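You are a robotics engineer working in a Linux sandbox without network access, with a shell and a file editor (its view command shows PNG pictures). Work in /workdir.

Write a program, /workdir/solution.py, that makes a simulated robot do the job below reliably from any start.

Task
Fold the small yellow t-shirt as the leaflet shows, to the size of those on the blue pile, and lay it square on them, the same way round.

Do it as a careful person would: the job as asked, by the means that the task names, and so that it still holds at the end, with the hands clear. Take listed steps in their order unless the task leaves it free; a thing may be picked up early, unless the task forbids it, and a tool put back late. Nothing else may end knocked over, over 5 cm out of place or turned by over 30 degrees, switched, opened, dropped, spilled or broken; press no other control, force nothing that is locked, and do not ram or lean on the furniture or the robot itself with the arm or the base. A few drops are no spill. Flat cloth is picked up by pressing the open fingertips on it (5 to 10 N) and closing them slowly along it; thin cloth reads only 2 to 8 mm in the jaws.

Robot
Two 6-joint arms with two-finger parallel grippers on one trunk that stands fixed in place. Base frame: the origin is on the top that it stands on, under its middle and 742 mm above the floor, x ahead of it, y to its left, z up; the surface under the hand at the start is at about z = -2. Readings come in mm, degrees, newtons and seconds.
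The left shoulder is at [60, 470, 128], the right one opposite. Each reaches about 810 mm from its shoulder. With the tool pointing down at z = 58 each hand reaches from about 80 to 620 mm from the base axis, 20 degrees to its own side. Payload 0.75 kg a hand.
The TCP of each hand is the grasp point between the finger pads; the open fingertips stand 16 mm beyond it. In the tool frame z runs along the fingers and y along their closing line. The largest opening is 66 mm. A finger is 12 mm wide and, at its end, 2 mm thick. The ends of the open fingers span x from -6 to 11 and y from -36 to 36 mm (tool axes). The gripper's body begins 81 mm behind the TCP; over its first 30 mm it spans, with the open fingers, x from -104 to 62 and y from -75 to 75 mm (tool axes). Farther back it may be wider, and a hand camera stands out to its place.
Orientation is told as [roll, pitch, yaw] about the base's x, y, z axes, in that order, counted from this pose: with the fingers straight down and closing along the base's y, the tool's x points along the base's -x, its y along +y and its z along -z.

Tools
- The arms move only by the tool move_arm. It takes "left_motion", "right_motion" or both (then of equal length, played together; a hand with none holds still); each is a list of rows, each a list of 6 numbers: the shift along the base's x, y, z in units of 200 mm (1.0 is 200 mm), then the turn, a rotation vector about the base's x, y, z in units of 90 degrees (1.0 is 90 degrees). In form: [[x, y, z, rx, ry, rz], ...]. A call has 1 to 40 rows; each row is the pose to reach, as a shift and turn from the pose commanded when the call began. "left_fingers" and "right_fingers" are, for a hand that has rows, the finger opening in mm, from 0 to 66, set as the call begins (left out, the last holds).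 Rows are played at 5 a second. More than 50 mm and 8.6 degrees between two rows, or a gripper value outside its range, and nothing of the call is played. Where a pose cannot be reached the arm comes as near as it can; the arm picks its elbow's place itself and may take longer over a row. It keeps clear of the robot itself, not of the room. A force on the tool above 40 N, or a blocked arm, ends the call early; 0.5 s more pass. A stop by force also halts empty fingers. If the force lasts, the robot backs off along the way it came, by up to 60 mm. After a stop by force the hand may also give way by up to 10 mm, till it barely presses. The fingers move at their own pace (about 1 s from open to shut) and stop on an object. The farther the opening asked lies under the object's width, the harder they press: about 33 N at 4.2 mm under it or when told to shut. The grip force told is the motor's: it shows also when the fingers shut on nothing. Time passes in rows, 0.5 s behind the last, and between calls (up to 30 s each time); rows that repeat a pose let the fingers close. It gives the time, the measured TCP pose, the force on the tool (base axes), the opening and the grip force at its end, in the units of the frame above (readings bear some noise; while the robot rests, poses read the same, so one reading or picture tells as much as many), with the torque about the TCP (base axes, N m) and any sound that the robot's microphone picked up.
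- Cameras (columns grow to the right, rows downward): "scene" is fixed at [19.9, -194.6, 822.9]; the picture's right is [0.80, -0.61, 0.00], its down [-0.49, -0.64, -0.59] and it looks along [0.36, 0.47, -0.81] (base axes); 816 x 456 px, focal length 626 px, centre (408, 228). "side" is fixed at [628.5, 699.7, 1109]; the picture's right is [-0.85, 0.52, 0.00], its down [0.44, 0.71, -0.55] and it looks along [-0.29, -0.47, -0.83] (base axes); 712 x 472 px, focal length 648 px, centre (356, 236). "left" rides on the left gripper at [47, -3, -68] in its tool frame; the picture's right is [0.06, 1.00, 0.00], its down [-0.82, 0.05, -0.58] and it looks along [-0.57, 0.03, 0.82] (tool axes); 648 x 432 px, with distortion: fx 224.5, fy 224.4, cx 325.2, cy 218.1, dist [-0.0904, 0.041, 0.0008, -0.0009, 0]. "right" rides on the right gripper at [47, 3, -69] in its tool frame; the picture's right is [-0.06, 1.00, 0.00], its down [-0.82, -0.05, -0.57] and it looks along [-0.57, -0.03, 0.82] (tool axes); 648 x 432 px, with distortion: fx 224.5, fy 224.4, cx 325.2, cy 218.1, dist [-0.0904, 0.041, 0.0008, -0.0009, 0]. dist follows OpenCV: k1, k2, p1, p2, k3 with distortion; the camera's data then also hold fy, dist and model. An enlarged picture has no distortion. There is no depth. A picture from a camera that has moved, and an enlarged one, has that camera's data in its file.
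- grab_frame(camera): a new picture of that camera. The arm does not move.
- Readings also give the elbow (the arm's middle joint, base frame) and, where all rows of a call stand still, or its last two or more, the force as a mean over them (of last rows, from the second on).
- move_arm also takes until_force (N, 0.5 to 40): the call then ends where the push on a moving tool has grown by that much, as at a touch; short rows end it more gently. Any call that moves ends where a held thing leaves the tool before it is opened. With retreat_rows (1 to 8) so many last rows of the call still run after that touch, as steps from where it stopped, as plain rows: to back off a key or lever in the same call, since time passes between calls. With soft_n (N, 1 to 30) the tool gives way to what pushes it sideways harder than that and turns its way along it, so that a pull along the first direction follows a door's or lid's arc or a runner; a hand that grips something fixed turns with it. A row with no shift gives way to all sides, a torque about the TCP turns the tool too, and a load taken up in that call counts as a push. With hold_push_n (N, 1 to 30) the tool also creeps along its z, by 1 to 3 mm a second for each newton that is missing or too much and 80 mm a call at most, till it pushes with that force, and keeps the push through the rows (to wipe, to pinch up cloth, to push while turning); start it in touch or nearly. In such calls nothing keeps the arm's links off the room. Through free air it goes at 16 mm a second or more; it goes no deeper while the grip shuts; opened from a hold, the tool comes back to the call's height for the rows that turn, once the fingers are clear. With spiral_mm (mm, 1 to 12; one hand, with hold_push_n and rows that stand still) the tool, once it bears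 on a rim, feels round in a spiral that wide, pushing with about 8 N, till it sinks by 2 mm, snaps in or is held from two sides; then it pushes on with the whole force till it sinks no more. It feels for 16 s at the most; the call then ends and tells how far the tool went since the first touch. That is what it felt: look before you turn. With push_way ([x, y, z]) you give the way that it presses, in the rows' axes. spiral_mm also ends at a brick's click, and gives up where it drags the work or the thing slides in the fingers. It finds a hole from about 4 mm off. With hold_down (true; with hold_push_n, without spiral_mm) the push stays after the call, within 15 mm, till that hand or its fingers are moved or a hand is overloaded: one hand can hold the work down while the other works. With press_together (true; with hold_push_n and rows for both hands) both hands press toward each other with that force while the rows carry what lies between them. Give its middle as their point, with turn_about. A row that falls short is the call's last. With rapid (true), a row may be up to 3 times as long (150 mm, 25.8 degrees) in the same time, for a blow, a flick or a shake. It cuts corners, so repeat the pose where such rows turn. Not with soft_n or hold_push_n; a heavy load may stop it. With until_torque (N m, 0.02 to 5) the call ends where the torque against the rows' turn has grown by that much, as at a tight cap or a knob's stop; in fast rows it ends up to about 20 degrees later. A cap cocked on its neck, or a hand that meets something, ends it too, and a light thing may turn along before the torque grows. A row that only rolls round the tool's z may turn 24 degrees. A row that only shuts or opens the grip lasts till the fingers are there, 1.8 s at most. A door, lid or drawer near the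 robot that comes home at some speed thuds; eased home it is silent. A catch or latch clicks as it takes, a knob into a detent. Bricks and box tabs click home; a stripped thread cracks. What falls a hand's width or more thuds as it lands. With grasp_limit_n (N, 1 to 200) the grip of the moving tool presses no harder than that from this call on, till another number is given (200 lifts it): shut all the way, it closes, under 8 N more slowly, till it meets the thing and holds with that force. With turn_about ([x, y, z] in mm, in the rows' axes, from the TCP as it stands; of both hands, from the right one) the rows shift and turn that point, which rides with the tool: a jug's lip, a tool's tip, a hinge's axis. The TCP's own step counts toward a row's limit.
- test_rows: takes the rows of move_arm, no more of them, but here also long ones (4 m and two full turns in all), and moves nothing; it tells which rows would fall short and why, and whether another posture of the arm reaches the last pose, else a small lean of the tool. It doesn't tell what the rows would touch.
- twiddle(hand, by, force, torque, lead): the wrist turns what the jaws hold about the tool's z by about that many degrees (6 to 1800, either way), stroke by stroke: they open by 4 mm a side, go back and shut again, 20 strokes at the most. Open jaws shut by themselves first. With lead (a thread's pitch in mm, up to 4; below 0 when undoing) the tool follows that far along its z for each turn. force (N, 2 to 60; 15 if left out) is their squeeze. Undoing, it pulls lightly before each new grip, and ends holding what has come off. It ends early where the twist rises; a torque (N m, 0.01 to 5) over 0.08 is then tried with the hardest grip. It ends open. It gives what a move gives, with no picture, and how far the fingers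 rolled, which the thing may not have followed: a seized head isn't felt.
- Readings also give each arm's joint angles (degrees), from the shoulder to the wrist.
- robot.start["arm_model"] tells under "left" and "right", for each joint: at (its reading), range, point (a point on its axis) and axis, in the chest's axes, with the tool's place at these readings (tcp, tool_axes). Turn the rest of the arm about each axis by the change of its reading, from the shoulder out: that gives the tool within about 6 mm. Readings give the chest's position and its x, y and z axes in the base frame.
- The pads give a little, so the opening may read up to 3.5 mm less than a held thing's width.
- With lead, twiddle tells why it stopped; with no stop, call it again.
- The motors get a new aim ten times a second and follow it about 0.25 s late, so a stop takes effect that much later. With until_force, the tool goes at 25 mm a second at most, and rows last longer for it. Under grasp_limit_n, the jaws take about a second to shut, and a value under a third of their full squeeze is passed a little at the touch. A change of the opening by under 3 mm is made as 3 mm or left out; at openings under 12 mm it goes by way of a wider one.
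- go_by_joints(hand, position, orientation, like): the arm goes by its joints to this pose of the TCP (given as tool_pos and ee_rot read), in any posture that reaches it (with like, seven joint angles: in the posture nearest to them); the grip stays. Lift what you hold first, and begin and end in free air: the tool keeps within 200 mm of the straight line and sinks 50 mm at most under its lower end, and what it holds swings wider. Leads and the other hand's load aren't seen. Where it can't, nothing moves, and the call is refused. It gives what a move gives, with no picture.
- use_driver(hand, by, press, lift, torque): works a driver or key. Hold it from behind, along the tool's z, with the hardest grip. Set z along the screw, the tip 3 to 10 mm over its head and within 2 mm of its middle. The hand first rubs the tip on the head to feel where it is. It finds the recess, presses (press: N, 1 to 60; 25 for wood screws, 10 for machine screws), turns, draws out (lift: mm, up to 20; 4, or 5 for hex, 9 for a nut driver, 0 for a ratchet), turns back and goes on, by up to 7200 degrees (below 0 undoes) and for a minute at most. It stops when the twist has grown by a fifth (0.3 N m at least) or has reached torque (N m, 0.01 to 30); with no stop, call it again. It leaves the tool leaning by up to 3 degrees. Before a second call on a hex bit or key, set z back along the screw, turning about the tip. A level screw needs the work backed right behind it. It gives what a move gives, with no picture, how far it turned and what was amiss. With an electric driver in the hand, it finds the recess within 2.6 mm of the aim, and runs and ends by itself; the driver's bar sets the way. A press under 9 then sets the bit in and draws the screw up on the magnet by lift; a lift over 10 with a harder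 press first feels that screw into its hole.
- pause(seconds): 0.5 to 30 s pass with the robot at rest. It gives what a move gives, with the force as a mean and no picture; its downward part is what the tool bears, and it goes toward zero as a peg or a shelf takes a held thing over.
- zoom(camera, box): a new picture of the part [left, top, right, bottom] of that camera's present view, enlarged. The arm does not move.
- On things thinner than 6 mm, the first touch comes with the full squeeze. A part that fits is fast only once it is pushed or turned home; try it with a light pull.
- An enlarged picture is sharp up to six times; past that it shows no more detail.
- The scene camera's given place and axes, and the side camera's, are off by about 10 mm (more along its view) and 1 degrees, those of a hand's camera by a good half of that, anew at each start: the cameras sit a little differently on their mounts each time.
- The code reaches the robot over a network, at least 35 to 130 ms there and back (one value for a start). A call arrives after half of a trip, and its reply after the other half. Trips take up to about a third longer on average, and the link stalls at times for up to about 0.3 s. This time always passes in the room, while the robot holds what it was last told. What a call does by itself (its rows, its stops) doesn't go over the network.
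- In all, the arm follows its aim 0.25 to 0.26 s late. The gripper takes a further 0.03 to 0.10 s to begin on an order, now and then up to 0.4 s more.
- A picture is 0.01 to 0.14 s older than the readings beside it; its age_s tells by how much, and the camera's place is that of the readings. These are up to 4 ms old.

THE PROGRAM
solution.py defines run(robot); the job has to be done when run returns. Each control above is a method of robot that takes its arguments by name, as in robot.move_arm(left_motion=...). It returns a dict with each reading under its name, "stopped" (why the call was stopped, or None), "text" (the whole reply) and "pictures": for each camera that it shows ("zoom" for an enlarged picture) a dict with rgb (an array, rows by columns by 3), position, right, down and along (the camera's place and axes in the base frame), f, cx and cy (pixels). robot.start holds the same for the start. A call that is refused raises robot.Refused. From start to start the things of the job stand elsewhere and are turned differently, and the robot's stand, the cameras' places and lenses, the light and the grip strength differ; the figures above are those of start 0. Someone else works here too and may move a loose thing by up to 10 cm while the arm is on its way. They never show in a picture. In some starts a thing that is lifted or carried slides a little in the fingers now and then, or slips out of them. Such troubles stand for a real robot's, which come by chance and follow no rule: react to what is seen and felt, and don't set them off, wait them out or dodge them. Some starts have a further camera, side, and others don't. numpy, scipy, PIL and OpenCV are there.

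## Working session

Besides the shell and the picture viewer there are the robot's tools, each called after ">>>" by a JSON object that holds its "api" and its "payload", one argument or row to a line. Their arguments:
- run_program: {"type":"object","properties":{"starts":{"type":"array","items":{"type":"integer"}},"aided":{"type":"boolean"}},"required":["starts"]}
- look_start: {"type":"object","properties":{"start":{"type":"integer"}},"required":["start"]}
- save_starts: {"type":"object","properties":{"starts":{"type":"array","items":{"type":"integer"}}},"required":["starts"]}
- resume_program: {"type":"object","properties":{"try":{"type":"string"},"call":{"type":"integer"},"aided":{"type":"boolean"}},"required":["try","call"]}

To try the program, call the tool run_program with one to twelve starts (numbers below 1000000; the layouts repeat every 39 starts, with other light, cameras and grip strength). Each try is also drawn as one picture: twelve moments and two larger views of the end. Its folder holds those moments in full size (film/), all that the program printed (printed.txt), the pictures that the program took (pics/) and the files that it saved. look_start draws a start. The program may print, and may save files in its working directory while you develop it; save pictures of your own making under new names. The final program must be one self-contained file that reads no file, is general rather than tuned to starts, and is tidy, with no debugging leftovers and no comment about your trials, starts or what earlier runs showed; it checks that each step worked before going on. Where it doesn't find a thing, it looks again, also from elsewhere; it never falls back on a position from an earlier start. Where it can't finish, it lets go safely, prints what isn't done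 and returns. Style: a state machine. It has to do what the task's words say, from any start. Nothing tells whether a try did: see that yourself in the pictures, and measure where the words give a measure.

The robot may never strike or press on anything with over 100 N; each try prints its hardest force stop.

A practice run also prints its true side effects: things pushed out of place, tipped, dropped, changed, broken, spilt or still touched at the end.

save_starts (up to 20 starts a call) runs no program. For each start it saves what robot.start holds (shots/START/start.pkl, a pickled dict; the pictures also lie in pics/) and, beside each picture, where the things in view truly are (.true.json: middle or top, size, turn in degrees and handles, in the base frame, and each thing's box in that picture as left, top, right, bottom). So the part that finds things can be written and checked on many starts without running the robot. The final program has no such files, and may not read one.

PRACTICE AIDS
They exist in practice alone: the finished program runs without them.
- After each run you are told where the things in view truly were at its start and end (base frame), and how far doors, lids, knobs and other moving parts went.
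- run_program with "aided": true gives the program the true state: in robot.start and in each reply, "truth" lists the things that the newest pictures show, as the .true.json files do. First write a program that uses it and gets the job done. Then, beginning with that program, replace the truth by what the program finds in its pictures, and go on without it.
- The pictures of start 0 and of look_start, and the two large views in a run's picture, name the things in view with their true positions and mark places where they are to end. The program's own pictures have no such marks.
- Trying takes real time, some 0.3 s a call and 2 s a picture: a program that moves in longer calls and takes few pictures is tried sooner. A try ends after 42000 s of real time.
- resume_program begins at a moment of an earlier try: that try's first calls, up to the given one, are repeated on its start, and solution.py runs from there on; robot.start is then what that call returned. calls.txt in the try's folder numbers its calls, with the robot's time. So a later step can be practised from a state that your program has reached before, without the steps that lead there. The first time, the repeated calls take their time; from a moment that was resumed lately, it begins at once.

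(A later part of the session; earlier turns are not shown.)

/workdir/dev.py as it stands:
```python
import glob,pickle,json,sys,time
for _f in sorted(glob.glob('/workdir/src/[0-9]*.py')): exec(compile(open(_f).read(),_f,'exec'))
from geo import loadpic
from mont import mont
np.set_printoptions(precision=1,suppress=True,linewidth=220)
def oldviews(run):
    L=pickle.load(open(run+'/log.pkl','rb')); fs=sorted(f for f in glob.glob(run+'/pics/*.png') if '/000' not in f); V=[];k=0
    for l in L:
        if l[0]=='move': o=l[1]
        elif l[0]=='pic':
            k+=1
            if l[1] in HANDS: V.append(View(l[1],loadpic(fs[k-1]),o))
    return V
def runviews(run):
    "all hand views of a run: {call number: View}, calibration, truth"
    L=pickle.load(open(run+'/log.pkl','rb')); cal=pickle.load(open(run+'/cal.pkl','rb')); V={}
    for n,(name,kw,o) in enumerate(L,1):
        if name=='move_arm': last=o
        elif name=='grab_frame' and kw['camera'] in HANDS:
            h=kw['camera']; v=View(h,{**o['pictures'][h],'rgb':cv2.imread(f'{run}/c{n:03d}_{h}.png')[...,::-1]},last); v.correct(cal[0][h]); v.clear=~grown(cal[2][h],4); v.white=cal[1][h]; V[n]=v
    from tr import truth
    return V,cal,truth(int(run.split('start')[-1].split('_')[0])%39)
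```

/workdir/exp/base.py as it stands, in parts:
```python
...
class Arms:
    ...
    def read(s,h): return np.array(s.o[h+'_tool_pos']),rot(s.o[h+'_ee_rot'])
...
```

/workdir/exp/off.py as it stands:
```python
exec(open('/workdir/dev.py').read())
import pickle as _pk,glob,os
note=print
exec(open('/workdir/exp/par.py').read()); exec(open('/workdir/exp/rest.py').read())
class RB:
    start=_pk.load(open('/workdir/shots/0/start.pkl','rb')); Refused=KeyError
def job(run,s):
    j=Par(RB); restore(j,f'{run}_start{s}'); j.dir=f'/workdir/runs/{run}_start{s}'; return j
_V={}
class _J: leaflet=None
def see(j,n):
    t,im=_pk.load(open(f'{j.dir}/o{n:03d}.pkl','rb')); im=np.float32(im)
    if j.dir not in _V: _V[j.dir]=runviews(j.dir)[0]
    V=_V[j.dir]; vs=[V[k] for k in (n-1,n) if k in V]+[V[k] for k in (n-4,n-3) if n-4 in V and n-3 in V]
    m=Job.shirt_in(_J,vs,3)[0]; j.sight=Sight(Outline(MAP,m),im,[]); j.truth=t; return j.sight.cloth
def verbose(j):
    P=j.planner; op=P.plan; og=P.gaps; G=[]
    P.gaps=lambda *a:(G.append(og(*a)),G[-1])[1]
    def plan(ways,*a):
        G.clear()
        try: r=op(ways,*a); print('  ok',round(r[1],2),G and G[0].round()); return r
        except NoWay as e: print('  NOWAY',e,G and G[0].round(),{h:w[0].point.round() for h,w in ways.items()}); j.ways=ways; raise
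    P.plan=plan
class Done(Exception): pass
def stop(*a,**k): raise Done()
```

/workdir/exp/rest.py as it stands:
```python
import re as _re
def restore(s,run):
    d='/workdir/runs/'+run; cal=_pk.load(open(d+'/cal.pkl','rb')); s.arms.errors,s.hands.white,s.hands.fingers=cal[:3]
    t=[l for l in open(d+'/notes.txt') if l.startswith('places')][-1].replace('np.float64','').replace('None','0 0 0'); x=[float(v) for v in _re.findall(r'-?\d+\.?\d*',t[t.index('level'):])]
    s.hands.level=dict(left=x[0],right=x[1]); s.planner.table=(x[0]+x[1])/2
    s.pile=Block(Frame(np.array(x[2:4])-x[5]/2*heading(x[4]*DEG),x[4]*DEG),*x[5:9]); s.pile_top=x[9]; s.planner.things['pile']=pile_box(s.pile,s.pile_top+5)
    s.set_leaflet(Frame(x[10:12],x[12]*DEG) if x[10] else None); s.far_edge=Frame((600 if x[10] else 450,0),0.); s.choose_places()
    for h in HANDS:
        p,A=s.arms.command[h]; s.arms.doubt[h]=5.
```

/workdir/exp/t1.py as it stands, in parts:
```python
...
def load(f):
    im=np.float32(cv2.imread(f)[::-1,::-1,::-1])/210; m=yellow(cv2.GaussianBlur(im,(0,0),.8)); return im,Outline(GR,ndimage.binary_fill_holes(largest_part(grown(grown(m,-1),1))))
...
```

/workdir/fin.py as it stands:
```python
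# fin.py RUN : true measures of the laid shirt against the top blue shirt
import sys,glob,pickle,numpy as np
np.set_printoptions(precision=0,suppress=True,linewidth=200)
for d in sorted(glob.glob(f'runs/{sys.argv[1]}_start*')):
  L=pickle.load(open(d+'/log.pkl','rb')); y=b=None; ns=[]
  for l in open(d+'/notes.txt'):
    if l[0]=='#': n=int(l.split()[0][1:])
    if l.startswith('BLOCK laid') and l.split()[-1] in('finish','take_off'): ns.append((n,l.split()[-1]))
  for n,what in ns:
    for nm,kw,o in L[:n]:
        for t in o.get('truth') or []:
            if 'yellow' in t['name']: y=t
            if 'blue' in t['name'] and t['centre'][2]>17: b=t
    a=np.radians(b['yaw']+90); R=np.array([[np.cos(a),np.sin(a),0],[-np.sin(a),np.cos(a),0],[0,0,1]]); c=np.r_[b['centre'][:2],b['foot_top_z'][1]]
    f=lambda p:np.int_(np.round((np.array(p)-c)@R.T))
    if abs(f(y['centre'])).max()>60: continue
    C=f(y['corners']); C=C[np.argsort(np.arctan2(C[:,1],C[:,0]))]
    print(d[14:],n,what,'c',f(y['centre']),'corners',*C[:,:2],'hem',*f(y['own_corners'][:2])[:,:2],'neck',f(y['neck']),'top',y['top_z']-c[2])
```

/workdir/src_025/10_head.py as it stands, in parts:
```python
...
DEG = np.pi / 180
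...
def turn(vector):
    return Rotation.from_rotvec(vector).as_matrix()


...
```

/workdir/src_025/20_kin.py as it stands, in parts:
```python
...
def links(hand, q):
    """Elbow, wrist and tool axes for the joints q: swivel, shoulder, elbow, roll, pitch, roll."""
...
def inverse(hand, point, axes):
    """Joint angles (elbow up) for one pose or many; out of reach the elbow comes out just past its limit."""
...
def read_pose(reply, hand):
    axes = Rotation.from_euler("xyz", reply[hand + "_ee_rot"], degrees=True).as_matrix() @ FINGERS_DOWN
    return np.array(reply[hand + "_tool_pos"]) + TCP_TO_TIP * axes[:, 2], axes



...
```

>>> {"api": "run_program", "payload": {
  "starts": [1484,1485,1486,1489,1492,1493,1495,1499,1504,1512,1516,1520],
  "aided": true
}}

```text
start 1484: the program ran to its end; ended at 674 s after 443 calls; force stops 0; side effects: none; picture: runs/025_start1484/film.png
truly, at the start (base frame, mm): small yellow t-shirt middle [124.0, -120.0, 18.0], its own corners (two of the hem, then the upper outer ends) [[180.0, -112.0, -1.0], [119.0, -124.0, -2.0], [110.0, -51.0, -3.0], [135.0, -243.0, -2.0]], the middle of its top edge [71.0, -141.0, -2.0], 22% lying open; folded blue t-shirt middle [212.0, 210.0, 27.0], turned 82.0 degrees; folded blue t-shirt middle [215.0, 220.0, 6.0], turned 80.0 degrees
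truly, at the end (base frame, mm): small yellow t-shirt middle [296.0, -33.0, 9.0], its own corners (two of the hem, then the upper outer ends) [[383.0, -110.0, 6.0], [415.0, -20.0, 1.0], [303.0, -37.0, 4.0], [323.0, -7.0, 8.0]], the middle of its top edge [407.0, -52.0, -2.0], 28% lying open; folded blue t-shirt middle [213.0, 211.0, 27.0], turned 81.0 degrees; folded blue t-shirt middle [216.0, 223.0, 6.0], turned 79.0 degrees
carry_to_pile: stopped in row 5 (right hand): the held thing left the tool; the commanded pose 
Not done: the shirt is not folded to the pile's size

start 1485: the program ran to its end; ended at 640 s after 448 calls; force stops 0; side effects: none; picture: runs/025_start1485/film.png
truly, at the start (base frame, mm): small yellow t-shirt middle [255.0, 102.0, 18.0], its own corners (two of the hem, then the upper outer ends) [[204.0, 79.0, -1.0], [259.0, 108.0, -2.0], [288.0, 40.0, -3.0], [211.0, 217.0, -3.0]], the middle of its top edge [301.0, 137.0, -2.0], 22% lying open; folded blue t-shirt middle [317.0, -132.0, 27.0], turned -76.0 degrees; folded blue t-shirt middle [319.0, -136.0, 6.0], turned -79.0 degrees; leaflet middle [554.0, 215.0, 129.0], turned -97.0 degrees
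truly, at the end (base frame, mm): small yellow t-shirt middle [214.0, 291.0, 8.0], its own corners (two of the hem, then the upper outer ends) [[342.0, 182.0, 0.0], [109.0, 45.0, 5.0], [284.0, 302.0, 18.0], [243.0, 508.0, 3.0]], the middle of its top edge [282.0, 427.0, -2.0], 42% lying open; leaflet middle [558.0, 217.0, 129.0], turned -96.0 degrees; folded blue t-shirt middle [317.0, -132.0, 27.0], turned -76.0 degrees; folded blue t-shirt middle [319.0, -136.0, 6.0], turned -79.0 degrees
Not done: the shirt is not spread out

start 1486: the program ran to its end; ended at 539 s after 352 calls; force stops 0; side effects: none; picture: runs/025_start1486/film.png
truly, at the start (base frame, mm): small yellow t-shirt middle [246.0, 32.0, 15.0], its own corners (two of the hem, then the upper outer ends) [[191.0, 19.0, -4.0], [251.0, 37.0, -5.0], [265.0, -36.0, -6.0], [226.0, 153.0, -5.0]], the middle of its top edge [298.0, 57.0, -5.0], 22% lying open; leaflet middle [492.0, 9.0, 126.0], turned -102.0 degrees; folded blue t-shirt middle [123.0, -211.0, 24.0], turned -83.0 degrees; folded blue t-shirt middle [125.0, -213.0, 3.0], turned -85.0 degrees
truly, at the end (base frame, mm): small yellow t-shirt middle [113.0, -210.0, 47.0], its own corners (two of the hem, then the upper outer ends) [[212.0, -169.0, 45.0], [180.0, -266.0, 45.0], [141.0, -227.0, 51.0], [109.0, -120.0, 51.0]], the middle of its top edge [212.0, -183.0, 43.0], 25% lying open; folded blue t-shirt middle [123.0, -211.0, 24.0], turned -83.0 degrees; folded blue t-shirt middle [125.0, -213.0, 3.0], turned -85.0 degrees
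The shirt lies folded on the pile.

start 1489: the program ran to its end; ended at 661 s after 479 calls; force stops 1, the hardest at 50 N; side effects: none; picture: runs/025_start1489/film.png
truly, at the start (base frame, mm): small yellow t-shirt middle [195.0, 42.0, 14.0], its own corners (two of the hem, then the upper outer ends) [[152.0, 7.0, -5.0], [197.0, 49.0, -6.0], [242.0, -10.0, -6.0], [124.0, 143.0, -6.0]], the middle of its top edge [230.0, 88.0, -6.0], 22% lying open; leaflet middle [447.0, 73.0, 125.0], turned -103.0 degrees; folded blue t-shirt middle [89.0, -189.0, 24.0], turned -77.0 degrees; folded blue t-shirt middle [92.0, -193.0, 3.0], turned -79.0 degrees
truly, at the end (base frame, mm): small yellow t-shirt middle [217.0, 108.0, 1.0], its own corners (two of the hem, then the upper outer ends) [[378.0, 203.0, -2.0], [319.0, -84.0, 11.0], [67.0, -94.0, 16.0], [203.0, 370.0, 6.0]], the middle of its top edge [204.0, 116.0, -2.0], 62% lying open; folded blue t-shirt middle [89.0, -189.0, 24.0], turned -77.0 degrees; folded blue t-shirt middle [92.0, -193.0, 3.0], turned -79.0 degrees; leaflet middle [448.0, 67.0, 125.0], turned -102.0 degrees
fold_side: the fingers feel nothing under them
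Not done: the shirt is not spread out

start 1492: the program ran to its end; ended at 646 s after 431 calls; force stops 0; side effects: none; picture: runs/025_start1492/film.png
truly, at the start (base frame, mm): small yellow t-shirt middle [186.0, 46.0, 19.0], its own corners (two of the hem, then the upper outer ends) [[131.0, 35.0, 1.0], [191.0, 51.0, -1.0], [204.0, -22.0, -1.0], [169.0, 168.0, -1.0]], the middle of its top edge [238.0, 70.0, 0.0], 22% lying open; leaflet middle [491.0, 193.0, 130.0], turned -68.0 degrees; folded blue t-shirt middle [42.0, -217.0, 29.0], turned -101.0 degrees; folded blue t-shirt middle [38.0, -226.0, 8.0], turned -104.0 degrees
truly, at the end (base frame, mm): small yellow t-shirt middle [250.0, 69.0, 4.0], its own corners (two of the hem, then the upper outer ends) [[473.0, -56.0, 5.0], [372.0, 248.0, 19.0], [112.0, 296.0, 5.0], [196.0, -178.0, -1.0]], the middle of its top edge [244.0, 67.0, 5.0], 67% lying open; leaflet middle [487.0, 193.0, 130.0], turned -69.0 degrees; folded blue t-shirt middle [40.0, -210.0, 29.0], turned -101.0 degrees; folded blue t-shirt middle [40.0, -225.0, 8.0], turned -102.0 degrees
Not done: the shirt is not spread out

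start 1493: the program ran to its end; ended at 628 s after 392 calls; force stops 0; side effects: none; picture: runs/025_start1493/film.png
truly, at the start (base frame, mm): small yellow t-shirt middle [325.0, 40.0, 16.0], its own corners (two of the hem, then the upper outer ends) [[272.0, 23.0, -3.0], [330.0, 45.0, -4.0], [350.0, -26.0, -5.0], [296.0, 160.0, -4.0]], the middle of its top edge [375.0, 69.0, -4.0], 22% lying open; folded blue t-shirt middle [206.0, -255.0, 25.0], turned -80.0 degrees; folded blue t-shirt middle [208.0, -257.0, 4.0], turned -82.0 degrees; leaflet middle [609.0, -68.0, 127.0], turned -74.0 degrees
truly, at the end (base frame, mm): small yellow t-shirt middle [197.0, 132.0, 6.0], its own corners (two of the hem, then the upper outer ends) [[299.0, -22.0, -2.0], [174.0, -43.0, 7.0], [288.0, 94.0, 0.0], [225.0, 222.0, -5.0]], the middle of its top edge [223.0, 315.0, -3.0], 40% lying open; folded blue t-shirt middle [206.0, -254.0, 25.0], turned -80.0 degrees; folded blue t-shirt middle [208.0, -257.0, 4.0], turned -82.0 degrees
                ^^^^^^^^^^^^^^
AttributeError: 'NoneType' object has no attribute 'local'

start 1495: the program ran to its end; ended at 517 s after 323 calls; force stops 0; side effects: none; picture: runs/025_start1495/film.png
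truly, at the start (base frame, mm): small yellow t-shirt middle [206.0, 150.0, 12.0], its own corners (two of the hem, then the upper outer ends) [[157.0, 123.0, -7.0], [209.0, 156.0, -8.0], [243.0, 90.0, -9.0], [153.0, 261.0, -8.0]], the middle of its top edge [249.0, 188.0, -8.0], 22% lying open; folded blue t-shirt middle [250.0, -193.0, 21.0], turned -92.0 degrees; folded blue t-shirt middle [248.0, -203.0, 0.0], turned -95.0 degrees; leaflet middle [642.0, 74.0, 123.0], turned -85.0 degrees
truly, at the end (base frame, mm): small yellow t-shirt middle [248.0, -193.0, 44.0], its own corners (two of the hem, then the upper outer ends) [[345.0, -173.0, 41.0], [332.0, -229.0, 42.0], [294.0, -189.0, 45.0], [267.0, -153.0, 41.0]], the middle of its top edge [352.0, -202.0, 37.0], 26% lying open; folded blue t-shirt middle [256.0, -196.0, 21.0], turned -97.0 degrees; folded blue t-shirt middle [253.0, -209.0, 0.0], turned -100.0 degrees
The shirt lies folded on the pile.

start 1499: the program ran to its end; ended at 652 s after 443 calls; force stops 0; side effects: none; picture: runs/025_start1499/film.png
truly, at the start (base frame, mm): small yellow t-shirt middle [163.0, -100.0, 17.0], its own corners (two of the hem, then the upper outer ends) [[214.0, -77.0, -2.0], [159.0, -106.0, -3.0], [131.0, -38.0, -4.0], [206.0, -216.0, -3.0]], the middle of its top edge [117.0, -135.0, -3.0], 22% lying open; folded blue t-shirt middle [99.0, 237.0, 26.0], turned 90.0 degrees; folded blue t-shirt middle [101.0, 247.0, 5.0], turned 88.0 degrees
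truly, at the end (base frame, mm): small yellow t-shirt middle [106.0, 244.0, 50.0], its own corners (two of the hem, then the upper outer ends) [[30.0, 174.0, 47.0], [26.0, 252.0, 51.0], [83.0, 287.0, 47.0], [88.0, 276.0, 46.0]], the middle of its top edge [-8.0, 238.0, 39.0], 26% lying open; folded blue t-shirt middle [99.0, 236.0, 26.0], turned 91.0 degrees; folded blue t-shirt middle [100.0, 246.0, 5.0], turned 88.0 degrees
The shirt lies folded on the pile.

start 1504: the program ran to its end; ended at 635 s after 402 calls; force stops 0; side effects: none; picture: runs/025_start1504/film.png
truly, at the start (base frame, mm): small yellow t-shirt middle [285.0, -15.0, 14.0], its own corners (two of the hem, then the upper outer ends) [[230.0, -24.0, -4.0], [291.0, -11.0, -6.0], [300.0, -84.0, -6.0], [273.0, 107.0, -6.0]], the middle of its top edge [339.0, 7.0, -5.0], 22% lying open; folded blue t-shirt middle [173.0, -243.0, 24.0], turned -121.0 degrees; leaflet middle [575.0, -11.0, 125.0], turned -114.0 degrees; folded blue t-shirt middle [166.0, -244.0, 3.0], turned -123.0 degrees
truly, at the end (base frame, mm): small yellow t-shirt middle [298.0, 109.0, -1.0], its own corners (two of the hem, then the upper outer ends) [[510.0, 262.0, -6.0], [459.0, -15.0, 2.0], [181.0, -79.0, -6.0], [225.0, 268.0, -6.0]], the middle of its top edge [104.0, 117.0, 2.0], 83% lying open; folded blue t-shirt middle [174.0, -242.0, 24.0], turned -121.0 degrees; folded blue t-shirt middle [167.0, -244.0, 3.0], turned -123.0 degrees
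Not done: the shirt is not spread out

start 1512: the program ran to its end; ended at 668 s after 435 calls; force stops 0; side effects: none; picture: runs/025_start1512/film.png
truly, at the start (base frame, mm): small yellow t-shirt middle [232.0, 65.0, 21.0], its own corners (two of the hem, then the upper outer ends) [[184.0, 36.0, 3.0], [235.0, 72.0, 1.0], [272.0, 8.0, 1.0], [174.0, 174.0, 1.0]], the middle of its top edge [273.0, 106.0, 1.0], 22% lying open; folded blue t-shirt middle [213.0, -235.0, 31.0], turned -110.0 degrees; folded blue t-shirt middle [208.0, -237.0, 10.0], turned -112.0 degrees; leaflet middle [544.0, -98.0, 132.0], turned -67.0 degrees
truly, at the end (base frame, mm): small yellow t-shirt middle [319.0, 256.0, 10.0], its own corners (two of the hem, then the upper outer ends) [[250.0, 376.0, 1.0], [331.0, 469.0, 26.0], [377.0, 149.0, 18.0], [313.0, 94.0, 1.0]], the middle of its top edge [258.0, 85.0, 1.0], 43% lying open; folded blue t-shirt middle [213.0, -235.0, 31.0], turned -110.0 degrees; folded blue t-shirt middle [208.0, -237.0, 10.0], turned -112.0 degrees
lay_by_hem: the left hand did not get there
lay_by_hem: the left hand did not get there
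Not done: the shirt is not spread out

start 1516: the program ran to its end; ended at 605 s after 388 calls; force stops 0; side effects: none; picture: runs/025_start1516/film.png
truly, at the start (base frame, mm): small yellow t-shirt middle [184.0, -98.0, 22.0], its own corners (two of the hem, then the upper outer ends) [[226.0, -62.0, 3.0], [182.0, -105.0, 1.0], [135.0, -48.0, 1.0], [259.0, -196.0, 1.0]], the middle of its top edge [150.0, -145.0, 2.0], 22% lying open; folded blue t-shirt middle [256.0, 143.0, 31.0], turned 92.0 degrees
truly, at the end (base frame, mm): small yellow t-shirt middle [268.0, 152.0, 54.0], its own corners (two of the hem, then the upper outer ends) [[178.0, 75.0, 56.0], [151.0, 189.0, 51.0], [253.0, 185.0, 50.0], [285.0, 170.0, 46.0]], the middle of its top edge [169.0, 139.0, 48.0], 29% lying open; folded blue t-shirt middle [256.0, 143.0, 31.0], turned 92.0 degrees; folded blue t-shirt middle [256.0, 154.0, 10.0], turned 89.0 degrees
Not done: the shirt is not folded neatly

start 1520: the program ran to its end; ended at 650 s after 431 calls; force stops 0; side effects: none; picture: runs/025_start1520/film.png
truly, at the start (base frame, mm): small yellow t-shirt middle [178.0, 122.0, 18.0], its own corners (two of the hem, then the upper outer ends) [[134.0, 88.0, -1.0], [181.0, 128.0, -3.0], [224.0, 68.0, -3.0], [110.0, 224.0, -3.0]], the middle of its top edge [215.0, 166.0, -2.0], 22% lying open; folded blue t-shirt middle [190.0, -200.0, 27.0], turned -63.0 degrees; leaflet middle [507.0, 116.0, 128.0], turned -98.0 degrees; folded blue t-shirt middle [193.0, -211.0, 6.0], turned -65.0 degrees
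truly, at the end (base frame, mm): small yellow t-shirt middle [184.0, -208.0, 51.0], its own corners (two of the hem, then the upper outer ends) [[249.0, -100.0, 55.0], [285.0, -176.0, 47.0], [255.0, -228.0, 47.0], [153.0, -133.0, 50.0]], the middle of its top edge [261.0, -150.0, 43.0], 27% lying open; folded blue t-shirt middle [190.0, -201.0, 27.0], turned -63.0 degrees; folded blue t-shirt middle [193.0, -211.0, 6.0], turned -65.0 degrees; leaflet middle [512.0, 115.0, 128.0], turned -97.0 degrees
fold_hem: stopped in row 9 (right hand): the arm was blocked (upper arm on something outsi
The shirt lies folded on the pile.
```

```bash
cd /workdir; cat > st2.sh <<'E'
#!/bin/bash
# st2.sh RUN: one compact story per try
for d in runs/$1_*; do echo "== ${d:14} $(( ${d:14} % 39 ))"; grep -E "^(BLOCK|ROUND|TROUBLE)" $d/notes.txt | sed -E 's/\[ *-?[0-9]+ +-?[0-9]+ +-?[0-9]+\] //g' | awk '/^ROUND/{printf "%dk/%s>%s ", $4/1000,$6,$NF; r=1; next} {if(r)print ""; r=0; print "   " substr($0,1,130)} END{if(r)print ""}' | sed 's/spread_by_//g;s/lay_by_//g;s/string_out/rope/g;s/BLOCK //'; done
E
chmod +x st2.sh; ./st2.sh 025; python3 fin.py 025
```

```text
== 1484 2
28k/0.0>rope 48k/0.0>ends 88k/0.37>ends 104k/0.93>hem 137k/0.94>fold_side 
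   packet [207 -39] -7.0 [223 176   2   3] carry_to_pile
   TROUBLE carry_to_pile stopped in row 5 (right hand): the held thing left the tool; the commanded pose is now the measured one 
21k/0.0>rope 30k/0.62>rope 46k/0.06>rope 55k/0.0>ends 40k/0.0>ends 70k/0.75>hem 135k/0.91>turn_over 59k/0.64>ends 92k/0.52>ends 104k/0.94>hem 137k/0.93>fold_side 
   packet [202 -21] -6.8 [222 187  12  16] assess
39k/0.43>finish 
== 1485 3
30k/0.0>rope 72k/0.0>ends 105k/0.95>hem 136k/0.94>fold_side 
   packet [319 154] 177.4 [237 179  16   7] assess
41k/0.9>rope 49k/0.0>ends 60k/0.65>hem 58k/0.71>ends 74k/0.53>ends 68k/0.69>hem 126k/0.78>turn_over 57k/0.31>rope 49k/0.0>ends 90k/0.77>turn_over 58k/0.0>ends 92k/0.47>ends 83k/0.01>ends 59k/0.65>finish 
== 1486 4
29k/0.0>rope 54k/0.0>ends 98k/0.53>ends 105k/0.9>hem 135k/0.41>ends 85k/0.41>rope 51k/0.0>ends 61k/0.68>hem 80k/0.61>ends 114k/0.93>hem 136k/0.95>fold_side 
   packet [320 126] 167.7 [229 171   5   4] carry_to_pile
   laid [ 2 -3] 2.3 [207 181   2   3] collar 12 [43] uncurl
   laid [ 2 -4] 1.9 [211 179   2   4] collar 6 [39] finish
== 1489 7
29k/0.0>rope 65k/0.78>ends 93k/0.59>ends 107k/0.97>hem 141k/0.99>fold_side 
   TROUBLE fold_side the fingers feel nothing under them 
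108k/0.97>ends 88k/0.76>hem 133k/0.97>fold_side 
   packet [322 165] 176.9 [248 169   4  11] assess
40k/0.92>rope 53k/0.0>ends 90k/0.76>turn_over 40k/0.7>rope 52k/0.59>rope 50k/0.0>ends 91k/0.62>ends 109k/0.96>finish 
== 1492 10
31k/0.0>rope 60k/0.0>ends 99k/0.51>ends 111k/0.98>hem 140k/0.97>fold_side 
   packet [326 105] 168.0 [229 185   2   5] carry_to_pile
   laid [3 0] -1.8 [209 194   2   4] collar 4 [49] uncurl
   laid [2 0] -2.5 [213 194   2   5] collar 2 [45] square_up
   laid [3 0] -2.6 [212 192   3   3] collar 14 [45] square_up
   laid [3 0] -2.6 [209 189   3   5] collar 14 [47] finish
52k/0.0>rope 58k/0.0>ends 101k/0.43>ends 108k/0.98>hem 142k/0.98>turn_over 52k/0.11>rope 52k/0.37>rope 59k/0.26>rope 54k/0.0>ends 101k/0.43>ends 107k/0.99>finish 
== 1493 11
29k/0.0>rope 63k/0.0>ends 108k/0.99>hem 138k/0.97>fold_side 
   packet [338 -25] -172.8 [227 175   2   4] carry_to_pile
   laid [  0 -11] 3.1 [213 184   2   2] collar 22 [51] uncurl
   laid [  0 -10] 2.2 [215 183   2   2] collar 20 [44] take_off
47k/0.0>rope 62k/0.0>ends 92k/0.06>ends 104k/0.99>hem 139k/0.98>turn_over 58k/0.0>ends 97k/0.36>ends 105k/0.96>hem 130k/0.95>fold_side 65k/0.0>ends 
== 1495 13
29k/0.0>rope 57k/0.47>ends 108k/0.95>hem 138k/0.95>fold_side 
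   packet [333  26] -178.6 [232 180   2   3] carry_to_pile
   laid [3 1] -0.6 [214 182   1   1] collar -2 [48] uncurl
   laid [2 0] -1.3 [216 183   1   3] collar -4 [40] finish
46k/0.54>rope 50k/0.47>rope 44k/0.0>ends 106k/0.99>hem 134k/0.97>assess 135k/0.96>fold_side 
   packet [323  37] -171.0 [230 188   3   6] carry_to_pile
   laid [3 7] -2.7 [212 189   2   2] collar 6 [40] uncurl
   laid [1 7] -3.0 [213 190   2   4] collar 6 [40] square_up
   laid [2 0] -0.1 [212 186   1   3] collar 4 [39] finish
== 1499 17
28k/0.0>rope 56k/0.0>ends 109k/0.97>hem 136k/0.95>fold_side 
   packet [212 -32] -13.0 [234 169   2   4] carry_to_pile
   laid [ 28 -21] 8.8 [202 176   3   3] collar -2 [73] uncurl
   laid [ 29 -19] 8.7 [215 176   2   2] collar -12 [44] square_up
   laid [ 2 -1] 0.3 [215 177   2   4] collar -10 [47] finish
45k/0.0>rope 43k/0.0>ends 61k/0.72>hem 136k/0.99>turn_over 64k/0.38>ends 97k/0.44>ends 107k/0.97>hem 135k/0.95>fold_side 
   packet [215 -35] -6.9 [234 176   3   4] carry_to_pile
   laid [ 3 -5] 0.4 [219 185   3   4] collar 2 [51] uncurl
   laid [ 1 -3] -1.4 [219 184   1   5] collar 8 [51] square_up
   laid [ 0 -2] -2.0 [220 181   2   7] collar 6 [45] finish
== 1504 22
30k/0.0>rope 65k/0.0>ends 106k/0.55>ends 106k/0.96>hem 140k/0.94>fold_side 
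   packet [326  22] -176.8 [233 176   2   2] carry_to_pile
   laid [ 1 -7] 2.2 [218 185   3   4] collar -6 [48] uncurl
   laid [ 1 -5] 1.3 [219 185   3   3] collar -10 [46] finish
42k/0.7>rope 46k/0.0>ends 98k/0.95>hem 145k/0.95>turn_over 73k/0.61>ends 113k/0.96>hem 140k/0.99>fold_side 80k/0.0>ends 74k/0.48>ends 55k/0.63>hem 131k/0.94>finish 
== 1512 30
30k/0.0>rope 60k/0.0>ends 97k/0.98>hem 
   TROUBLE hem the left hand did not get there 
56k/0.0>ends 93k/0.44>ends 107k/0.98>hem 
   TROUBLE hem the left hand did not get there 
57k/0.0>rope 56k/0.0>ends 91k/0.24>ends 104k/0.99>hem 138k/0.97>turn_over 50k/0.0>rope 54k/0.0>ends 101k/0.53>ends 80k/0.19>ends 53k/0.0>rope 60k/0.0>ends 95k/0.5>ends 108k/0.99>hem 135k/0.98>turn_over 53k/0.07>rope 62k/0.0>finish 
== 1516 34
28k/0.0>rope 48k/0.0>ends 104k/0.97>hem 134k/0.91>fold_side 
   packet [204 -59] -13.7 [210 174   2   4] assess
34k/0.0>rope 44k/0.0>ends 67k/0.2>ends 74k/0.83>hem 88k/0.9>hem 123k/0.95>hem 120k/0.85>sleeves 95k/0.88>hem 133k/0.94>fold_side 
   packet [ 206 -103] -1.3 [216 187   5   7] carry_to_pile
   laid [ 0 -7] 3.0 [210 198   3   8] collar -2 [48] uncurl
   laid [-3 -4] 0.8 [213 198   1  11] collar -2 [45] take_off
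== 1520 38
29k/0.0>rope 55k/0.0>ends 91k/0.42>ends 107k/0.97>hem 136k/0.95>fold_side 
   TROUBLE fold_hem stopped in row 9 (right hand): the arm was blocked (upper arm on something outside); the commanded pose is now th
37k/0.97>rope 50k/0.0>ends 54k/0.62>hem 118k/0.92>turn_over 52k/0.0>ends 89k/0.44>ends 104k/0.99>hem 137k/0.99>fold_side 
   packet [321 124] -180.0 [220 172   3   9] carry_to_pile
   laid [ 0 -8] 2.8 [211 181   0   1] collar 16 [44] uncurl
   laid [ 0 -6] 1.9 [211 181   1   1] collar 12 [41] finish
1486 326 finish c [-10   2  12] corners [-104  -89] [ 93 -78] [86 97] [-111   78] hem [93 31] [ 50 -62] neck [92 17  8] top 32.0
1492 241 finish c [-9 -6 14] corners [-107  -88] [ 99 -93] [98 91] [-106   79] hem [94 43] [ 67 -47] neck [ 90 -11   4] top 39.0
1493 193 take_off c [-9 -6 13] corners [ -91 -106] [ 96 -89] [80 89] [-116   68] hem [87 24] [ 90 -24] neck [93 15 10] top 35.0
1495 159 finish c [-5  2 12] corners [-106  -85] [ 84 -96] [96 82] [-99  94] hem [87 36] [ 85 -40] neck [102  -7   5] top 33.0
1495 322 finish c [-8  2 12] corners [-104  -90] [ 93 -90] [91 90] [-104   90] hem [86 34] [ 79 -23] neck [96  6  5] top 32.0
1499 203 finish c [-2 -2 12] corners [-89 -84] [ 97 -90] [94 95] [-100   82] hem [90 29] [ 90 -33] neck [102 -14   4] top 39.0
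1499 442 finish c [-7 -8 13] corners [-101  -85] [ 94 -99] [101  83] [-105   79] hem [70 61] [ 73 -17] neck [107  -4   2] top 37.0
1504 183 finish c [-5 -9 14] corners [-100  -98] [ 93 -95] [97 91] [-100   79] hem [100  49] [ 81 -25] neck [92  0 16] top 38.0
1516 387 take_off c [-12  -9  13] corners [ -87 -114] [107 -84] [78 92] [-113   82] hem [80 65] [103 -50] neck [87  1  7] top 37.0
1520 405 finish c [-9 -4 14] corners [-100  -99] [106 -87] [101  84] [-104   75] hem [98 63] [ 96 -21] neck [86 13  6] top 36.0
```

```bash
cd /workdir && tail -12 runs/025_start1493/printed.txt; grep -A14 Traceback runs/025_start1493/notes.txt | tail -20; for s in 1512 1520 1489 1484; do echo == $s; grep "^places" runs/025_start$s/notes.txt | tail -1 | cut -c1-420; grep -B7 -E "^TROUBLE" runs/025_start$s/notes.txt | cut -c1-260; done; grep -B3 -A2 "force on the tool\b.*N" runs/025_start1489/notes.txt | grep -v "changed by" | cut -c1-260 | head -20
```

```text
                ^^^^^^^^^^^^^^
AttributeError: 'NoneType' object has no attribute 'local'

Traceback (most recent call last):
  File "solution.py", line 2252, in run
    try: _run(p)
         ~~~~^^^
  File "solution.py", line 2218, in run
    def run(robot): DevLog(robot).run()
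                    ~~~~~~~~~~~~~~~~~^^
  File "solution.py", line 1381, in run
    following = state()
  File "solution.py", line 2215, in assess
    n=Dev.assess(s); h,l=find_hem(s.sight.cloth); note('ROUND',s.rounds,'area',int(s.sight.cloth.area),'like',round(l,2),'len',h and h.local(s.sight.cloth.rim).max(0),'print',h and s.print_shows(),'->',n.__name__); return n
                                                                                                                                                                                     ~~~~~~~~~~~~~^^
  File "solution.py", line 1591, in print_shows
    inner = grown(self.sight.cloth.mask, -4) & (self.hem.local(MAP.xy)[..., 0] < below)
                                                ^^^^^^^^^^^^^^
== 1512
places {'rope': (array([324., 116.]), 0, np.float64(0.2)), 'spread': (array([168., 152.]), -15, np.float64(0.1)), 'flat': (array([468., 152.]), 185, np.float64(0.8))} level {'left': np.float64(1.010805320537571), 'right': np.float64(1.5282270351095235)} pile [ 212.6 -235.7] -21 [216.3 177.8   4.6   5.9  33.7] leaflet (array([ 538.7, -129.4]), 10)
#88 122.8s/1008 rows 7 l:[448 173  42] F[ 1.2 -1.3  1.3] w32.0/0 r:[332 -99  47] F[0.6 0.1 1.5] w31.6/0 
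#89 124.3s/1023 rows 4 l:[451 170   1] F[ 1.4 -0.3 15.4] w32.4/0 r:[334 -89   2] F[0.4 1.1 1.3] w31.6/0 
#90 125.1s/1044 rows 1 r:[334 -88   1] F[-0.2  0.   5.3] w31.6/0 
#91 130.7s/1173 rows 1 l:[450 170   1] F[ 0.2 -2.6  6.4] w2.0/33 r:[333 -88   1] F[0.  0.5 5.4] w3.5/9 
#92 134.1s/1235 rows 14 l:[ 25 249 463] F[-0.5 -0.2 -3.4] w2.0/33 r:[ 45 -13 453] F[0.1 3.7 3.4] w3.5/8 
#93 135.3s/1254 rows 20 l:[ 13 252 463] F[-0.1 -0.2 -2.4] w2.0/32 r:[ 13 -22 458] F[0.  5.2 5.8] w3.5/9 
   !! left hand out of reach, approached as far as the arm can: row 1 (row 1: joint 5 at its end (1 is at the shoulder); short by 21.0 mm and 0.0 degrees)
TROUBLE lay_by_hem the left hand did not get there 
--
ROUND 6 area 107991 like 0.98 len [320.7 250.1] print False -> lay_by_hem
#147 218.3s/2563 rows 7 l:[484 212  40] F[ 1.1 -0.5  1. ] w32.0/0 r:[407 -75  45] F[1.4 1.3 0.3] w31.6/0 
#148 219.7s/2579 rows 4 l:[487 210   1] F[ 0.8 -0.8 11.3] w32.4/0 r:[409 -64   1] F[1.2 0.3 4.1] w31.6/0 
#149 220.5s/2592 rows 1 r:[410 -63   1] F[0.5 1.2 8. ] w31.6/0 
#150 226.1s/2727 rows 1 l:[484 209   1] F[-0.3  0.5  7.3] w2.7/33 r:[406 -63   1] F[-1.4  1.6  6.1] w4.3/5 
#151 229.5s/2798 rows 14 l:[ 59 240 450] F[ 1.  -0.1 -3.5] w2.3/33 r:[ 40 -15 465] F[-1.1  3.7  4. ] w4.3/4 
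   !! left hand out of reach, approached as far as the arm can: row 14 (row 14: joint 5 at its end (1 is at the shoulder); short by 38.0 mm and 8.0 degrees)
TROUBLE lay_by_hem the left hand did not get there 
== 1520
places {'rope': (array([348., 104.]), 15, np.float64(0.3)), 'spread': (array([156., 152.]), -15, np.float64(0.7)), 'flat': (array([468., 128.]), 180, np.float64(0.8))} level {'left': np.float64(-2.675104322333567), 'right': np.float64(-2.6639994288932485)} pile [ 193.5 -201.9] 28 [212.8 175.2   3.4   4.6  32.2] leaflet (array([516.4, 134.1]), -2)
#183 266.7s/3274 rows 1 l:[116 206  27] F[0.2 0.2 1.9] w3.2/22 
#184 268.1s/3314 rows 1 l:[116 206  26] F[-0.1  0.5  1.9] w16.2/0 r:[100  70  25] F[ 1.  -0.4  0.2] w15.8/0 
#185 269.7s/3354 rows 5 l:[ 70 217  71] F[ 0.5 -0.7 -1.5] w50.0/0 r:[55 80 63] F[ 0.3 -0.4 -2.3] w50.0/0 
#186 272.4s/3365 rows 21 l:[122 194  83] F[ 0.3 -1.4 -0.1] w36.0/0 r:[  39 -204  383] F[ 0.3  0.  -0.4] w36.0/0 stopped in row 9 (right hand): the arm was blocked (upper arm on somet
   !! the right upper arm leant on something, up to 74 N
   !! hardest press of base, trunk or arm so far: 73 N
   !! stops so far: 1
TROUBLE fold_hem stopped in row 9 (right hand): the arm was blocked (upper arm on something outside); the commanded pose is now the measured one 
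== 1489
places {'rope': (array([336.,  -4.]), 0, np.float64(0.0)), 'spread': (array([132., 140.]), -15, np.float64(5.5)), 'flat': (array([432., 200.]), 190, np.float64(2.6))} level {'left': np.float64(-8.397603126683805), 'right': np.float64(-5.027623390103173)} pile [  83.9 -188.7] 13 [215.8 176.7   5.1   5.5  26.6] leaflet (array([481.5,  90.9]), -2)
   !! right hand out of reach, approached as far as the arm can: row 1 (row 1: the arm would meet the robot's body; short by 5.0 mm and 0.0 degrees)
#181 231.9s/2427 rows 1 r:[ 86 251   6] F[ 0.1 -5.4  1.9] w31.6/0 
   !! right hand out of reach, approached as far as the arm can: row 1 (row 1: the arm would meet the robot's body; short by 6.0 mm and 0.0 degrees)
#182 232.7s/2445 rows 1 r:[ 86 251   6] F[-0.1 -5.9  3. ] w31.6/0 
   !! right hand out of reach, approached as far as the arm can: row 1 (row 1: the arm would meet the robot's body; short by 7.0 mm and 0.0 degrees)
#183 233.4s/2464 rows 1 r:[ 86 251   6] F[ 0.9 -5.1  2.5] w31.6/0 
   !! right hand out of reach, approached as far as the arm can: row 1 (row 1: the arm would meet the robot's body; short by 6.0 mm and 0.0 degrees)
TROUBLE fold_side the fingers feel nothing under them 
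== 1484
places {'rope': (array([ 264., -172.]), 15, np.float64(0.8)), 'spread': (array([ 372., -136.]), 165, np.float64(1.1)), 'flat': (array([ 60., -40.]), -10, np.float64(1.3))} level {'left': np.float64(-5.404496292928911), 'right': np.float64(-6.344632030419774)} pile [220.  207.4] 171 [216.4 176.7   4.6   5.7  27.5] leaflet None
#189 pic right
  truth own [[385, -62, 2], [405, -27, 3], [344, -63, 10], [330, -29, 10]] neck [414.0, -69.0, -2.0] open 0.26 top 36.0 {}
BLOCK packet [207 -39] -7.0 [223 176   2   3] carry_to_pile
#190 268.2s/3681 rows 11 l:[398  10  48] F[ 1.1 -0.9  1.4] w54.9/0 r:[ 394 -121   47] F[ 1.3 -0.3  1.1] w54.6/0 
#191 269.7s/3708 rows 4 l:[410   6   5] F[-3.1  4.1 10.3] w53.5/0 r:[ 401 -125    4] F[-5.  -4.1 17.1] w53.5/0 
#192 275.3s/3892 rows 1 l:[410   7   6] F[ 1.5 -4.4  7.2] w6.4/15 r:[ 400 -126    5] F[1.  2.3 6.8] w2.2/3 
#193 277.4s/3955 rows 24 l:[341  24 124] F[ 1.2 -0.9  0. ] w5.6/13 r:[ 326 -121  125] F[-0.1  1.1  0.2] w0.0/17 stopped in row 5 (right hand): the held thing left the tool; the comma
TROUBLE carry_to_pile stopped in row 5 (right hand): the held thing left the tool; the commanded pose is now the measured one 
```

```bash
cd /workdir && cat rows.py; cat > /tmp/q.py <<'E'
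exec(open('/workdir/exp/off.py').read())
np.set_printoptions(precision=0,suppress=True,linewidth=200)
d=f'runs/{sys.argv[1]}'; L=pickle.load(open(d+'/log.pkl','rb')); h=sys.argv[2]
for n in map(int,sys.argv[3:]):
    nm,kw,o=L[n-1]; prev=[x[2] for x in L[:n-1] if x[0]=='move_arm'][-1]
    p0=np.array(prev[h+'_tool_pos']); A0=read_pose(prev,h)[1]
    print(n,{k:v for k,v in kw.items() if 'motion' not in k},'start',np.array(prev[h+'_joint angles']))
    for r in np.array(kw[h+'_motion']):
        A=turn(r[3:]*np.pi/2)@A0; p=p0+200*r[:3]+16*A[:,2]; q=inverse(h,p,A); print('  ',p,q/DEG,'elbow',links(h,q)[0])
    print('end',np.array(o[h+'_joint angles']),o[h+'_elbow']); print(o['text'][:600])
E
python3 /tmp/q.py 025_start1520 right 186; python3 /tmp/q.py 025_start1512 left 92 93 151
```

```text
exec(open('/workdir/dev.py').read())
import pickle
run,n=sys.argv[1],int(sys.argv[2]); L=pickle.load(open(f'runs/{run}/log.pkl','rb')); e=pickle.load(open(f'runs/{run}/cal.pkl','rb'))[0]
nm,kw,o=L[n-1]; b=L[n-2][2]
for k in range(len(kw.get('left_motion') or kw['right_motion'])):
    out=[]
    for h in HANDS:
        if h+'_motion' not in kw: continue
        p,A=read_pose(b,h); r=np.array(kw[h+'_motion'][k]); B=turn(r[3:]*np.pi/2)@A; q=p+200*r[:3]+TCP_TO_TIP*(B-A)[:,2]
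        low=min((q+B@[x,y,-97] for x in(-104,62) for y in(-75,75)),key=lambda t:t[2])
        out+=[np.int_(q),np.int_(100*B[:,2]),np.int_(100*B[:,0]),np.int_(low)]
    print(*out)
186 {'rapid': True, 'left_fingers': 36.0, 'right_fingers': 36.0} start [85. 34.  0. 70. 15. 66. 11.]
   [ 52.  52. 145.] [85. 32. 67. 15. 65. 11.] elbow [  74. -310.  388.]
   [ 49.  11. 216.] [85. 18. 74. 15. 65. 11.] elbow [  68. -375.  419.]
   [ 44. -39. 275.] [85.  5. 81. 15. 65. 11.] elbow [  62. -446.  433.]
   [ 38. -96. 319.] [86. -9. 88. 15. 66. 11.] elbow [  56. -517.  430.]
   [  33. -156.  348.] [ 86. -22.  94.  15.  66.  12.] elbow [  52. -586.  411.]
   [  27. -215.  364.] [ 87. -36. 101.  14.  66.  13.] elbow [  50. -649.  376.]
   [  44. -220.  355.] [ 87. -36. 101.   8.  68.  -4.] elbow [  51. -650.  375.]
   [  60. -226.  347.] [ 87. -36. 102.   3.  70. -21.] elbow [  51. -651.  374.]
   [  77. -233.  341.] [ 87. -37. 102.  -1.  71. -39.] elbow [  49. -653.  373.]
   [  93. -241.  334.] [ 86. -37. 103.  -4.  73. -57.] elbow [  46. -655.  371.]
   [ 110. -250.  329.] [ 84. -38. 103.  -7.  74. -77.] elbow [  40. -656.  370.]
   [ 125. -260.  325.] [ 81. -38. 104.  -9.  76. -96.] elbow [  32. -657.  368.]
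   [ 141. -272.  321.] [  79.  -39.  104.  -11.   77. -117.] elbow [  22. -657.  367.]
   [ 154. -220.  320.] [  77.  -26.   97.  -10.   76. -118.] elbow [  30. -600.  403.]
   [ 169. -165.  307.] [  76.  -13.   90.   -9.   75. -118.] elbow [  44. -539.  426.]
   [ 183. -110.  280.] [  76.   -1.   83.   -9.   75. -118.] elbow [  59. -474.  434.]
   [197. -59. 240.] [  76.   12.   75.   -9.   74. -118.] elbow [  75. -409.  427.]
   [209. -13. 188.] [  76.   24.   68.   -9.   73. -118.] elbow [  91. -348.  407.]
   [218.  24. 124.] [  76.   37.   61.   -9.   73. -118.] elbow [ 105. -292.  373.]
   [225.  50.  51.] [  76.   49.   53.   -9.   72. -118.] elbow [ 117. -246.  328.]
   [225.  50.   6.] [  76.   52.   57.  -10.   66. -117.] elbow [ 119. -236.  316.]
end [ 86. -44.   0. 107.  12.  68.  -1.] [47.9, -634.1, 385.9]
time: 272.4
left_tool_pos: [122.8, 194.7, 98.5]
left_ee_rot: [1.8, 4.5, 58.3]
left_ft_force: [0.3, -1.4, -0.1]
left_wrist_torque: [0.09, 0.04, 0.0]
left_gripper_width: 36.0
left_finger_force: 0.1
left_joint angles: [73.9, -9.6, 0.0, 126.6, 5.2, 61.3, 129.6]
left_elbow: [61.9, 462.2, 433.9]
right_tool_pos: [40.7, -216.4, 393.6]
right_ee_rot: [14.6, -48.3, 80.8]
right_ft_force: [0.3, 0.0, -0.4]
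right_wrist_torque: [-0.08, -0.03, 0.01]
right_gripper_width: 36.0
right_finger_force: 0.1
right_joint angles: [85.9, -43.7, 0.0, 106.7, 11.6, 68.4, -0.9]
right_elbow: [47.9, -634.1, 385.9]
left joints al
92 {'rapid': True} start [ 38.  36.   0.  78.  -2.  68. -34.]
   [449. 167.  39.] [-39.  44.  64.   2.  73.  34.] elbow [226. 337. 348.]
   [445. 166.  78.] [-39.  41.  61.   2.  79.  33.] elbow [218. 343. 357.]
   [434. 168. 125.] [-40.  38.  58.   2.  86.  31.] elbow [204. 351. 370.]
   [419. 173. 171.] [-40.  34.  55.   2.  92.  29.] elbow [191. 359. 381.]
   [394. 178. 206.] [-42.  30.  55.   2.  97.  26.] elbow [172. 369. 394.]
   [368. 186. 240.] [-44.  25.  55.   2. 101.  22.] elbow [154. 380. 405.]
   [335. 191. 272.] [-46.  21.  55.   2. 106.  17.] elbow [134. 392. 414.]
   [301. 201. 302.] [-49.  16.  55.   2. 111.  12.] elbow [115. 407. 422.]
   [260. 206. 333.] [-54.  12.  54.   2. 116.  12.] elbow [ 97. 419. 427.]
   [220. 218. 361.] [-59.   8.  53.   2. 121.  12.] elbow [ 82. 433. 431.]
   [171. 222. 390.] [-67.   3.  53.   2. 122.   8.] elbow [ 65. 457. 434.]
   [127. 237. 415.] [-75.  -3.  52.   2. 123.   5.] elbow [ 56. 485. 434.]
   [ 72. 239. 442.] [-89.  -4.  47.   2. 124.   4.] elbow [ 59. 492. 433.]
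   [ 23. 255. 467.] [-102.   -5.   42.    3.  125.    3.] elbow [ 66. 498. 433.]
end [101. -15.   0.  53.  -3. 126.  -3.] [64.0, 490.9, 433.0]
time: 134.1
left_tool_pos: [25.7, 253.6, 478.1]
left_ee_rot: [2.5, -16.4, -102.3]
left_ft_force: [-0.5, -0.2, -3.4]
left_wrist_torque: [-0.13, 0.01, -0.01]
left_gripper_width: 2.0
left_finger_force: 33.2
left_joint angles: [100.9, -15.3, 0.0, 53.2, -2.6, 125.7, -2.9]
left_elbow: [64.0, 490.9, 433.0]
right_tool_pos: [48.2, -22.9, 464.5]
right_ee_rot: [36.5, -21.8, 44.4]
right_ft_force: [0.1, 3.7, 3.4]
right_wrist_torque: [-0.09, 0.0, 0.01]
right_gripper_width: 3.5
right_finger_force: 8.5
right_joint angles: [84.9, 6.5, 0.0, 43.1, 15.0, 90.9, 38.8]
right_elbow: [67.9, -376.7, 418.9]
left joints 
93 {'rapid': True} start [101. -15.   0.  53.  -3. 126.  -3.]
   [ -5. 253. 464.] [-112.   -3.   41.    7.  126.   -5.] elbow [ 66. 486. 433.]
   [ 19. 254. 441.] [-105.   -5.   48.    6.  126.   -7.] elbow [ 67. 495. 433.]
   [ 42. 259. 417.] [-99.  -7.  55.   5. 126.  -9.] elbow [ 65. 504. 432.]
   [ 65. 259. 393.] [-91.  -7.  60.   3. 125. -17.] elbow [ 61. 505. 432.]
   [ 88. 264. 370.] [-84.  -7.  66.   2. 125. -26.] elbow [ 56. 505. 432.]
   [111. 264. 346.] [-75.  -5.  70.  -1. 124. -26.] elbow [ 53. 497. 433.]
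   [133. 269. 322.] [-67.  -4.  75.  -4. 122. -26.] elbow [ 52. 489. 433.]
   [156. 269. 298.] [-62.  -3.  79.  -2. 118. -21.] elbow [ 52. 486. 433.]
   [179. 274. 274.] [-58.  -3.  83.  -1. 113. -15.] elbow [ 52. 483. 434.]
   [203. 274. 250.] [-54.  -1.  86.  -0. 109. -11.] elbow [ 57. 474. 434.]
   [225. 278. 225.] [-50.   1.  89.   0. 104.  -7.] elbow [ 63. 467. 434.]
   [249. 279. 201.] [-46.   4.  90.   1.  99.  -3.] elbow [ 74. 455. 433.]
   [272. 282. 177.] [-43.   7.  92.   2.  95.  -0.] elbow [ 87. 445. 432.]
   [293. 282. 152.] [-35.  12.  91.  -5.  92.   9.] elbow [112. 433. 427.]
   [317. 286. 128.] [-28.  17.  90. -12.  90.  19.] elbow [139. 428. 421.]
   [341. 287. 105.] [-26.  22.  88. -11.  87.  21.] elbow [164. 420. 411.]
   [364. 290.  79.] [-24.  27.  86. -11.  85.  23.] elbow [188. 413. 400.]
   [388. 291.  56.] [-23.  33.  82. -10.  83.  25.] elbow [213. 406. 385.]
   [411. 294.  31.] [-21.  38.  78. -10.  82.  27.] elbow [237. 401. 368.]
   [440. 297.  16.] [-20.  44.  71.  -9.  83.  28.] elbow [261. 398. 347.]
end [105. -15.   0.  53.  -4. 126.  -0.] [66.1, 491.0, 433.0]
time: 135.3
left_tool_pos: [13.5, 256.6, 478.8]
left_ee_rot: [2.7, -16.6, -103.0]
left_ft_force: [-0.1, -0.2, -2.4]
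left_wrist_torque: [0.02, 0.03, 0.02]
left_gripper_width: 2.0
left_finger_force: 32.4
left_joint angles: [105.4, -15.4, 0.0, 53.2, -4.2, 125.7, -0.2]
left_elbow: [66.1, 491.0, 433.0]
left hand out of reach, approached as far as the arm can: row 1 (row 1: joint 5 at its end (1 is at the shoulder); short by 21.0 mm and 0.0 degrees)
right_tool_pos: [16.5, -32.6, 469.6]
right_ee_rot: [37.0, -22.0, 44.4]
right_ft_force: [0.0, 5.2, 5.8]
right_wrist_torque: [-0.11, -0.07, 0.03]
right_gr
151 {'rapid': True} start [ 32.  37.   0.  76.  -1.  69. -47.]
   [484. 206.  39.] [-32.  45.  61.   1.  75.  39.] elbow [244. 353. 343.]
   [481. 205.  78.] [-33.  43.  58.   1.  81.  31.] elbow [236. 357. 351.]
   [469. 206. 125.] [-34.  39.  55.   1.  87.  30.] elbow [222. 363. 364.]
   [453. 209. 171.] [-34.  36.  52.   1.  94.  28.] elbow [207. 370. 377.]
   [426. 211. 207.] [-36.  31.  53.   1.  98.  25.] elbow [187. 378. 390.]
   [398. 216. 240.] [-38.  26.  54.   1. 102.  22.] elbow [167. 388. 403.]
   [362. 218. 273.] [-41.  21.  54.   2. 106.  17.] elbow [144. 398. 413.]
   [325. 225. 303.] [-44.  16.  55.   2. 111.  13.] elbow [121. 412. 422.]
   [281. 226. 333.] [-49.  12.  54.   2. 116.  13.] elbow [101. 423. 428.]
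   [237. 235. 361.] [-54.   7.  54.   2. 121.  13.] elbow [ 83. 438. 431.]
   [184. 234. 390.] [-63.   2.  53.   1. 122.  10.] elbow [ 64. 461. 434.]
   [135. 246. 415.] [-72.  -4.  53.   1. 123.   6.] elbow [ 54. 489. 433.]
   [ 77. 242. 442.] [-87.  -4.  48.   1. 124.   4.] elbow [ 59. 494. 433.]
   [ 22. 256. 467.] [-102.   -5.   42.    2.  125.    3.] elbow [ 66. 497. 433.]
end [ 91. -14.   0.  55.  -2. 126.  -4.] [60.0, 486.9, 432.9]
time: 229.5
left_tool_pos: [58.5, 243.8, 465.5]
left_ee_rot: [2.0, -13.2, -94.9]
left_ft_force: [1.0, -0.1, -3.5]
left_wrist_torque: [-0.09, -0.02, 0.01]
left_gripper_width: 2.3
left_finger_force: 32.8
left_joint angles: [91.4, -14.4, 0.0, 55.4, -1.5, 125.7, -4.3]
left_elbow: [60.0, 486.9, 432.9]
left hand out of reach, approached as far as the arm can: row 14 (row 14: joint 5 at its end (1 is at the shoulder); short by 38.0 mm and 8.0 degrees)
right_tool_pos: [37.8, -25.8, 476.1]
right_ee_rot: [0.1, -43.8, 76.2]
right_ft_force: [-1.1, 3.7, 4.0]
right_wrist_torque: [-0.11, 0.03, 0.01]
right_gr
```

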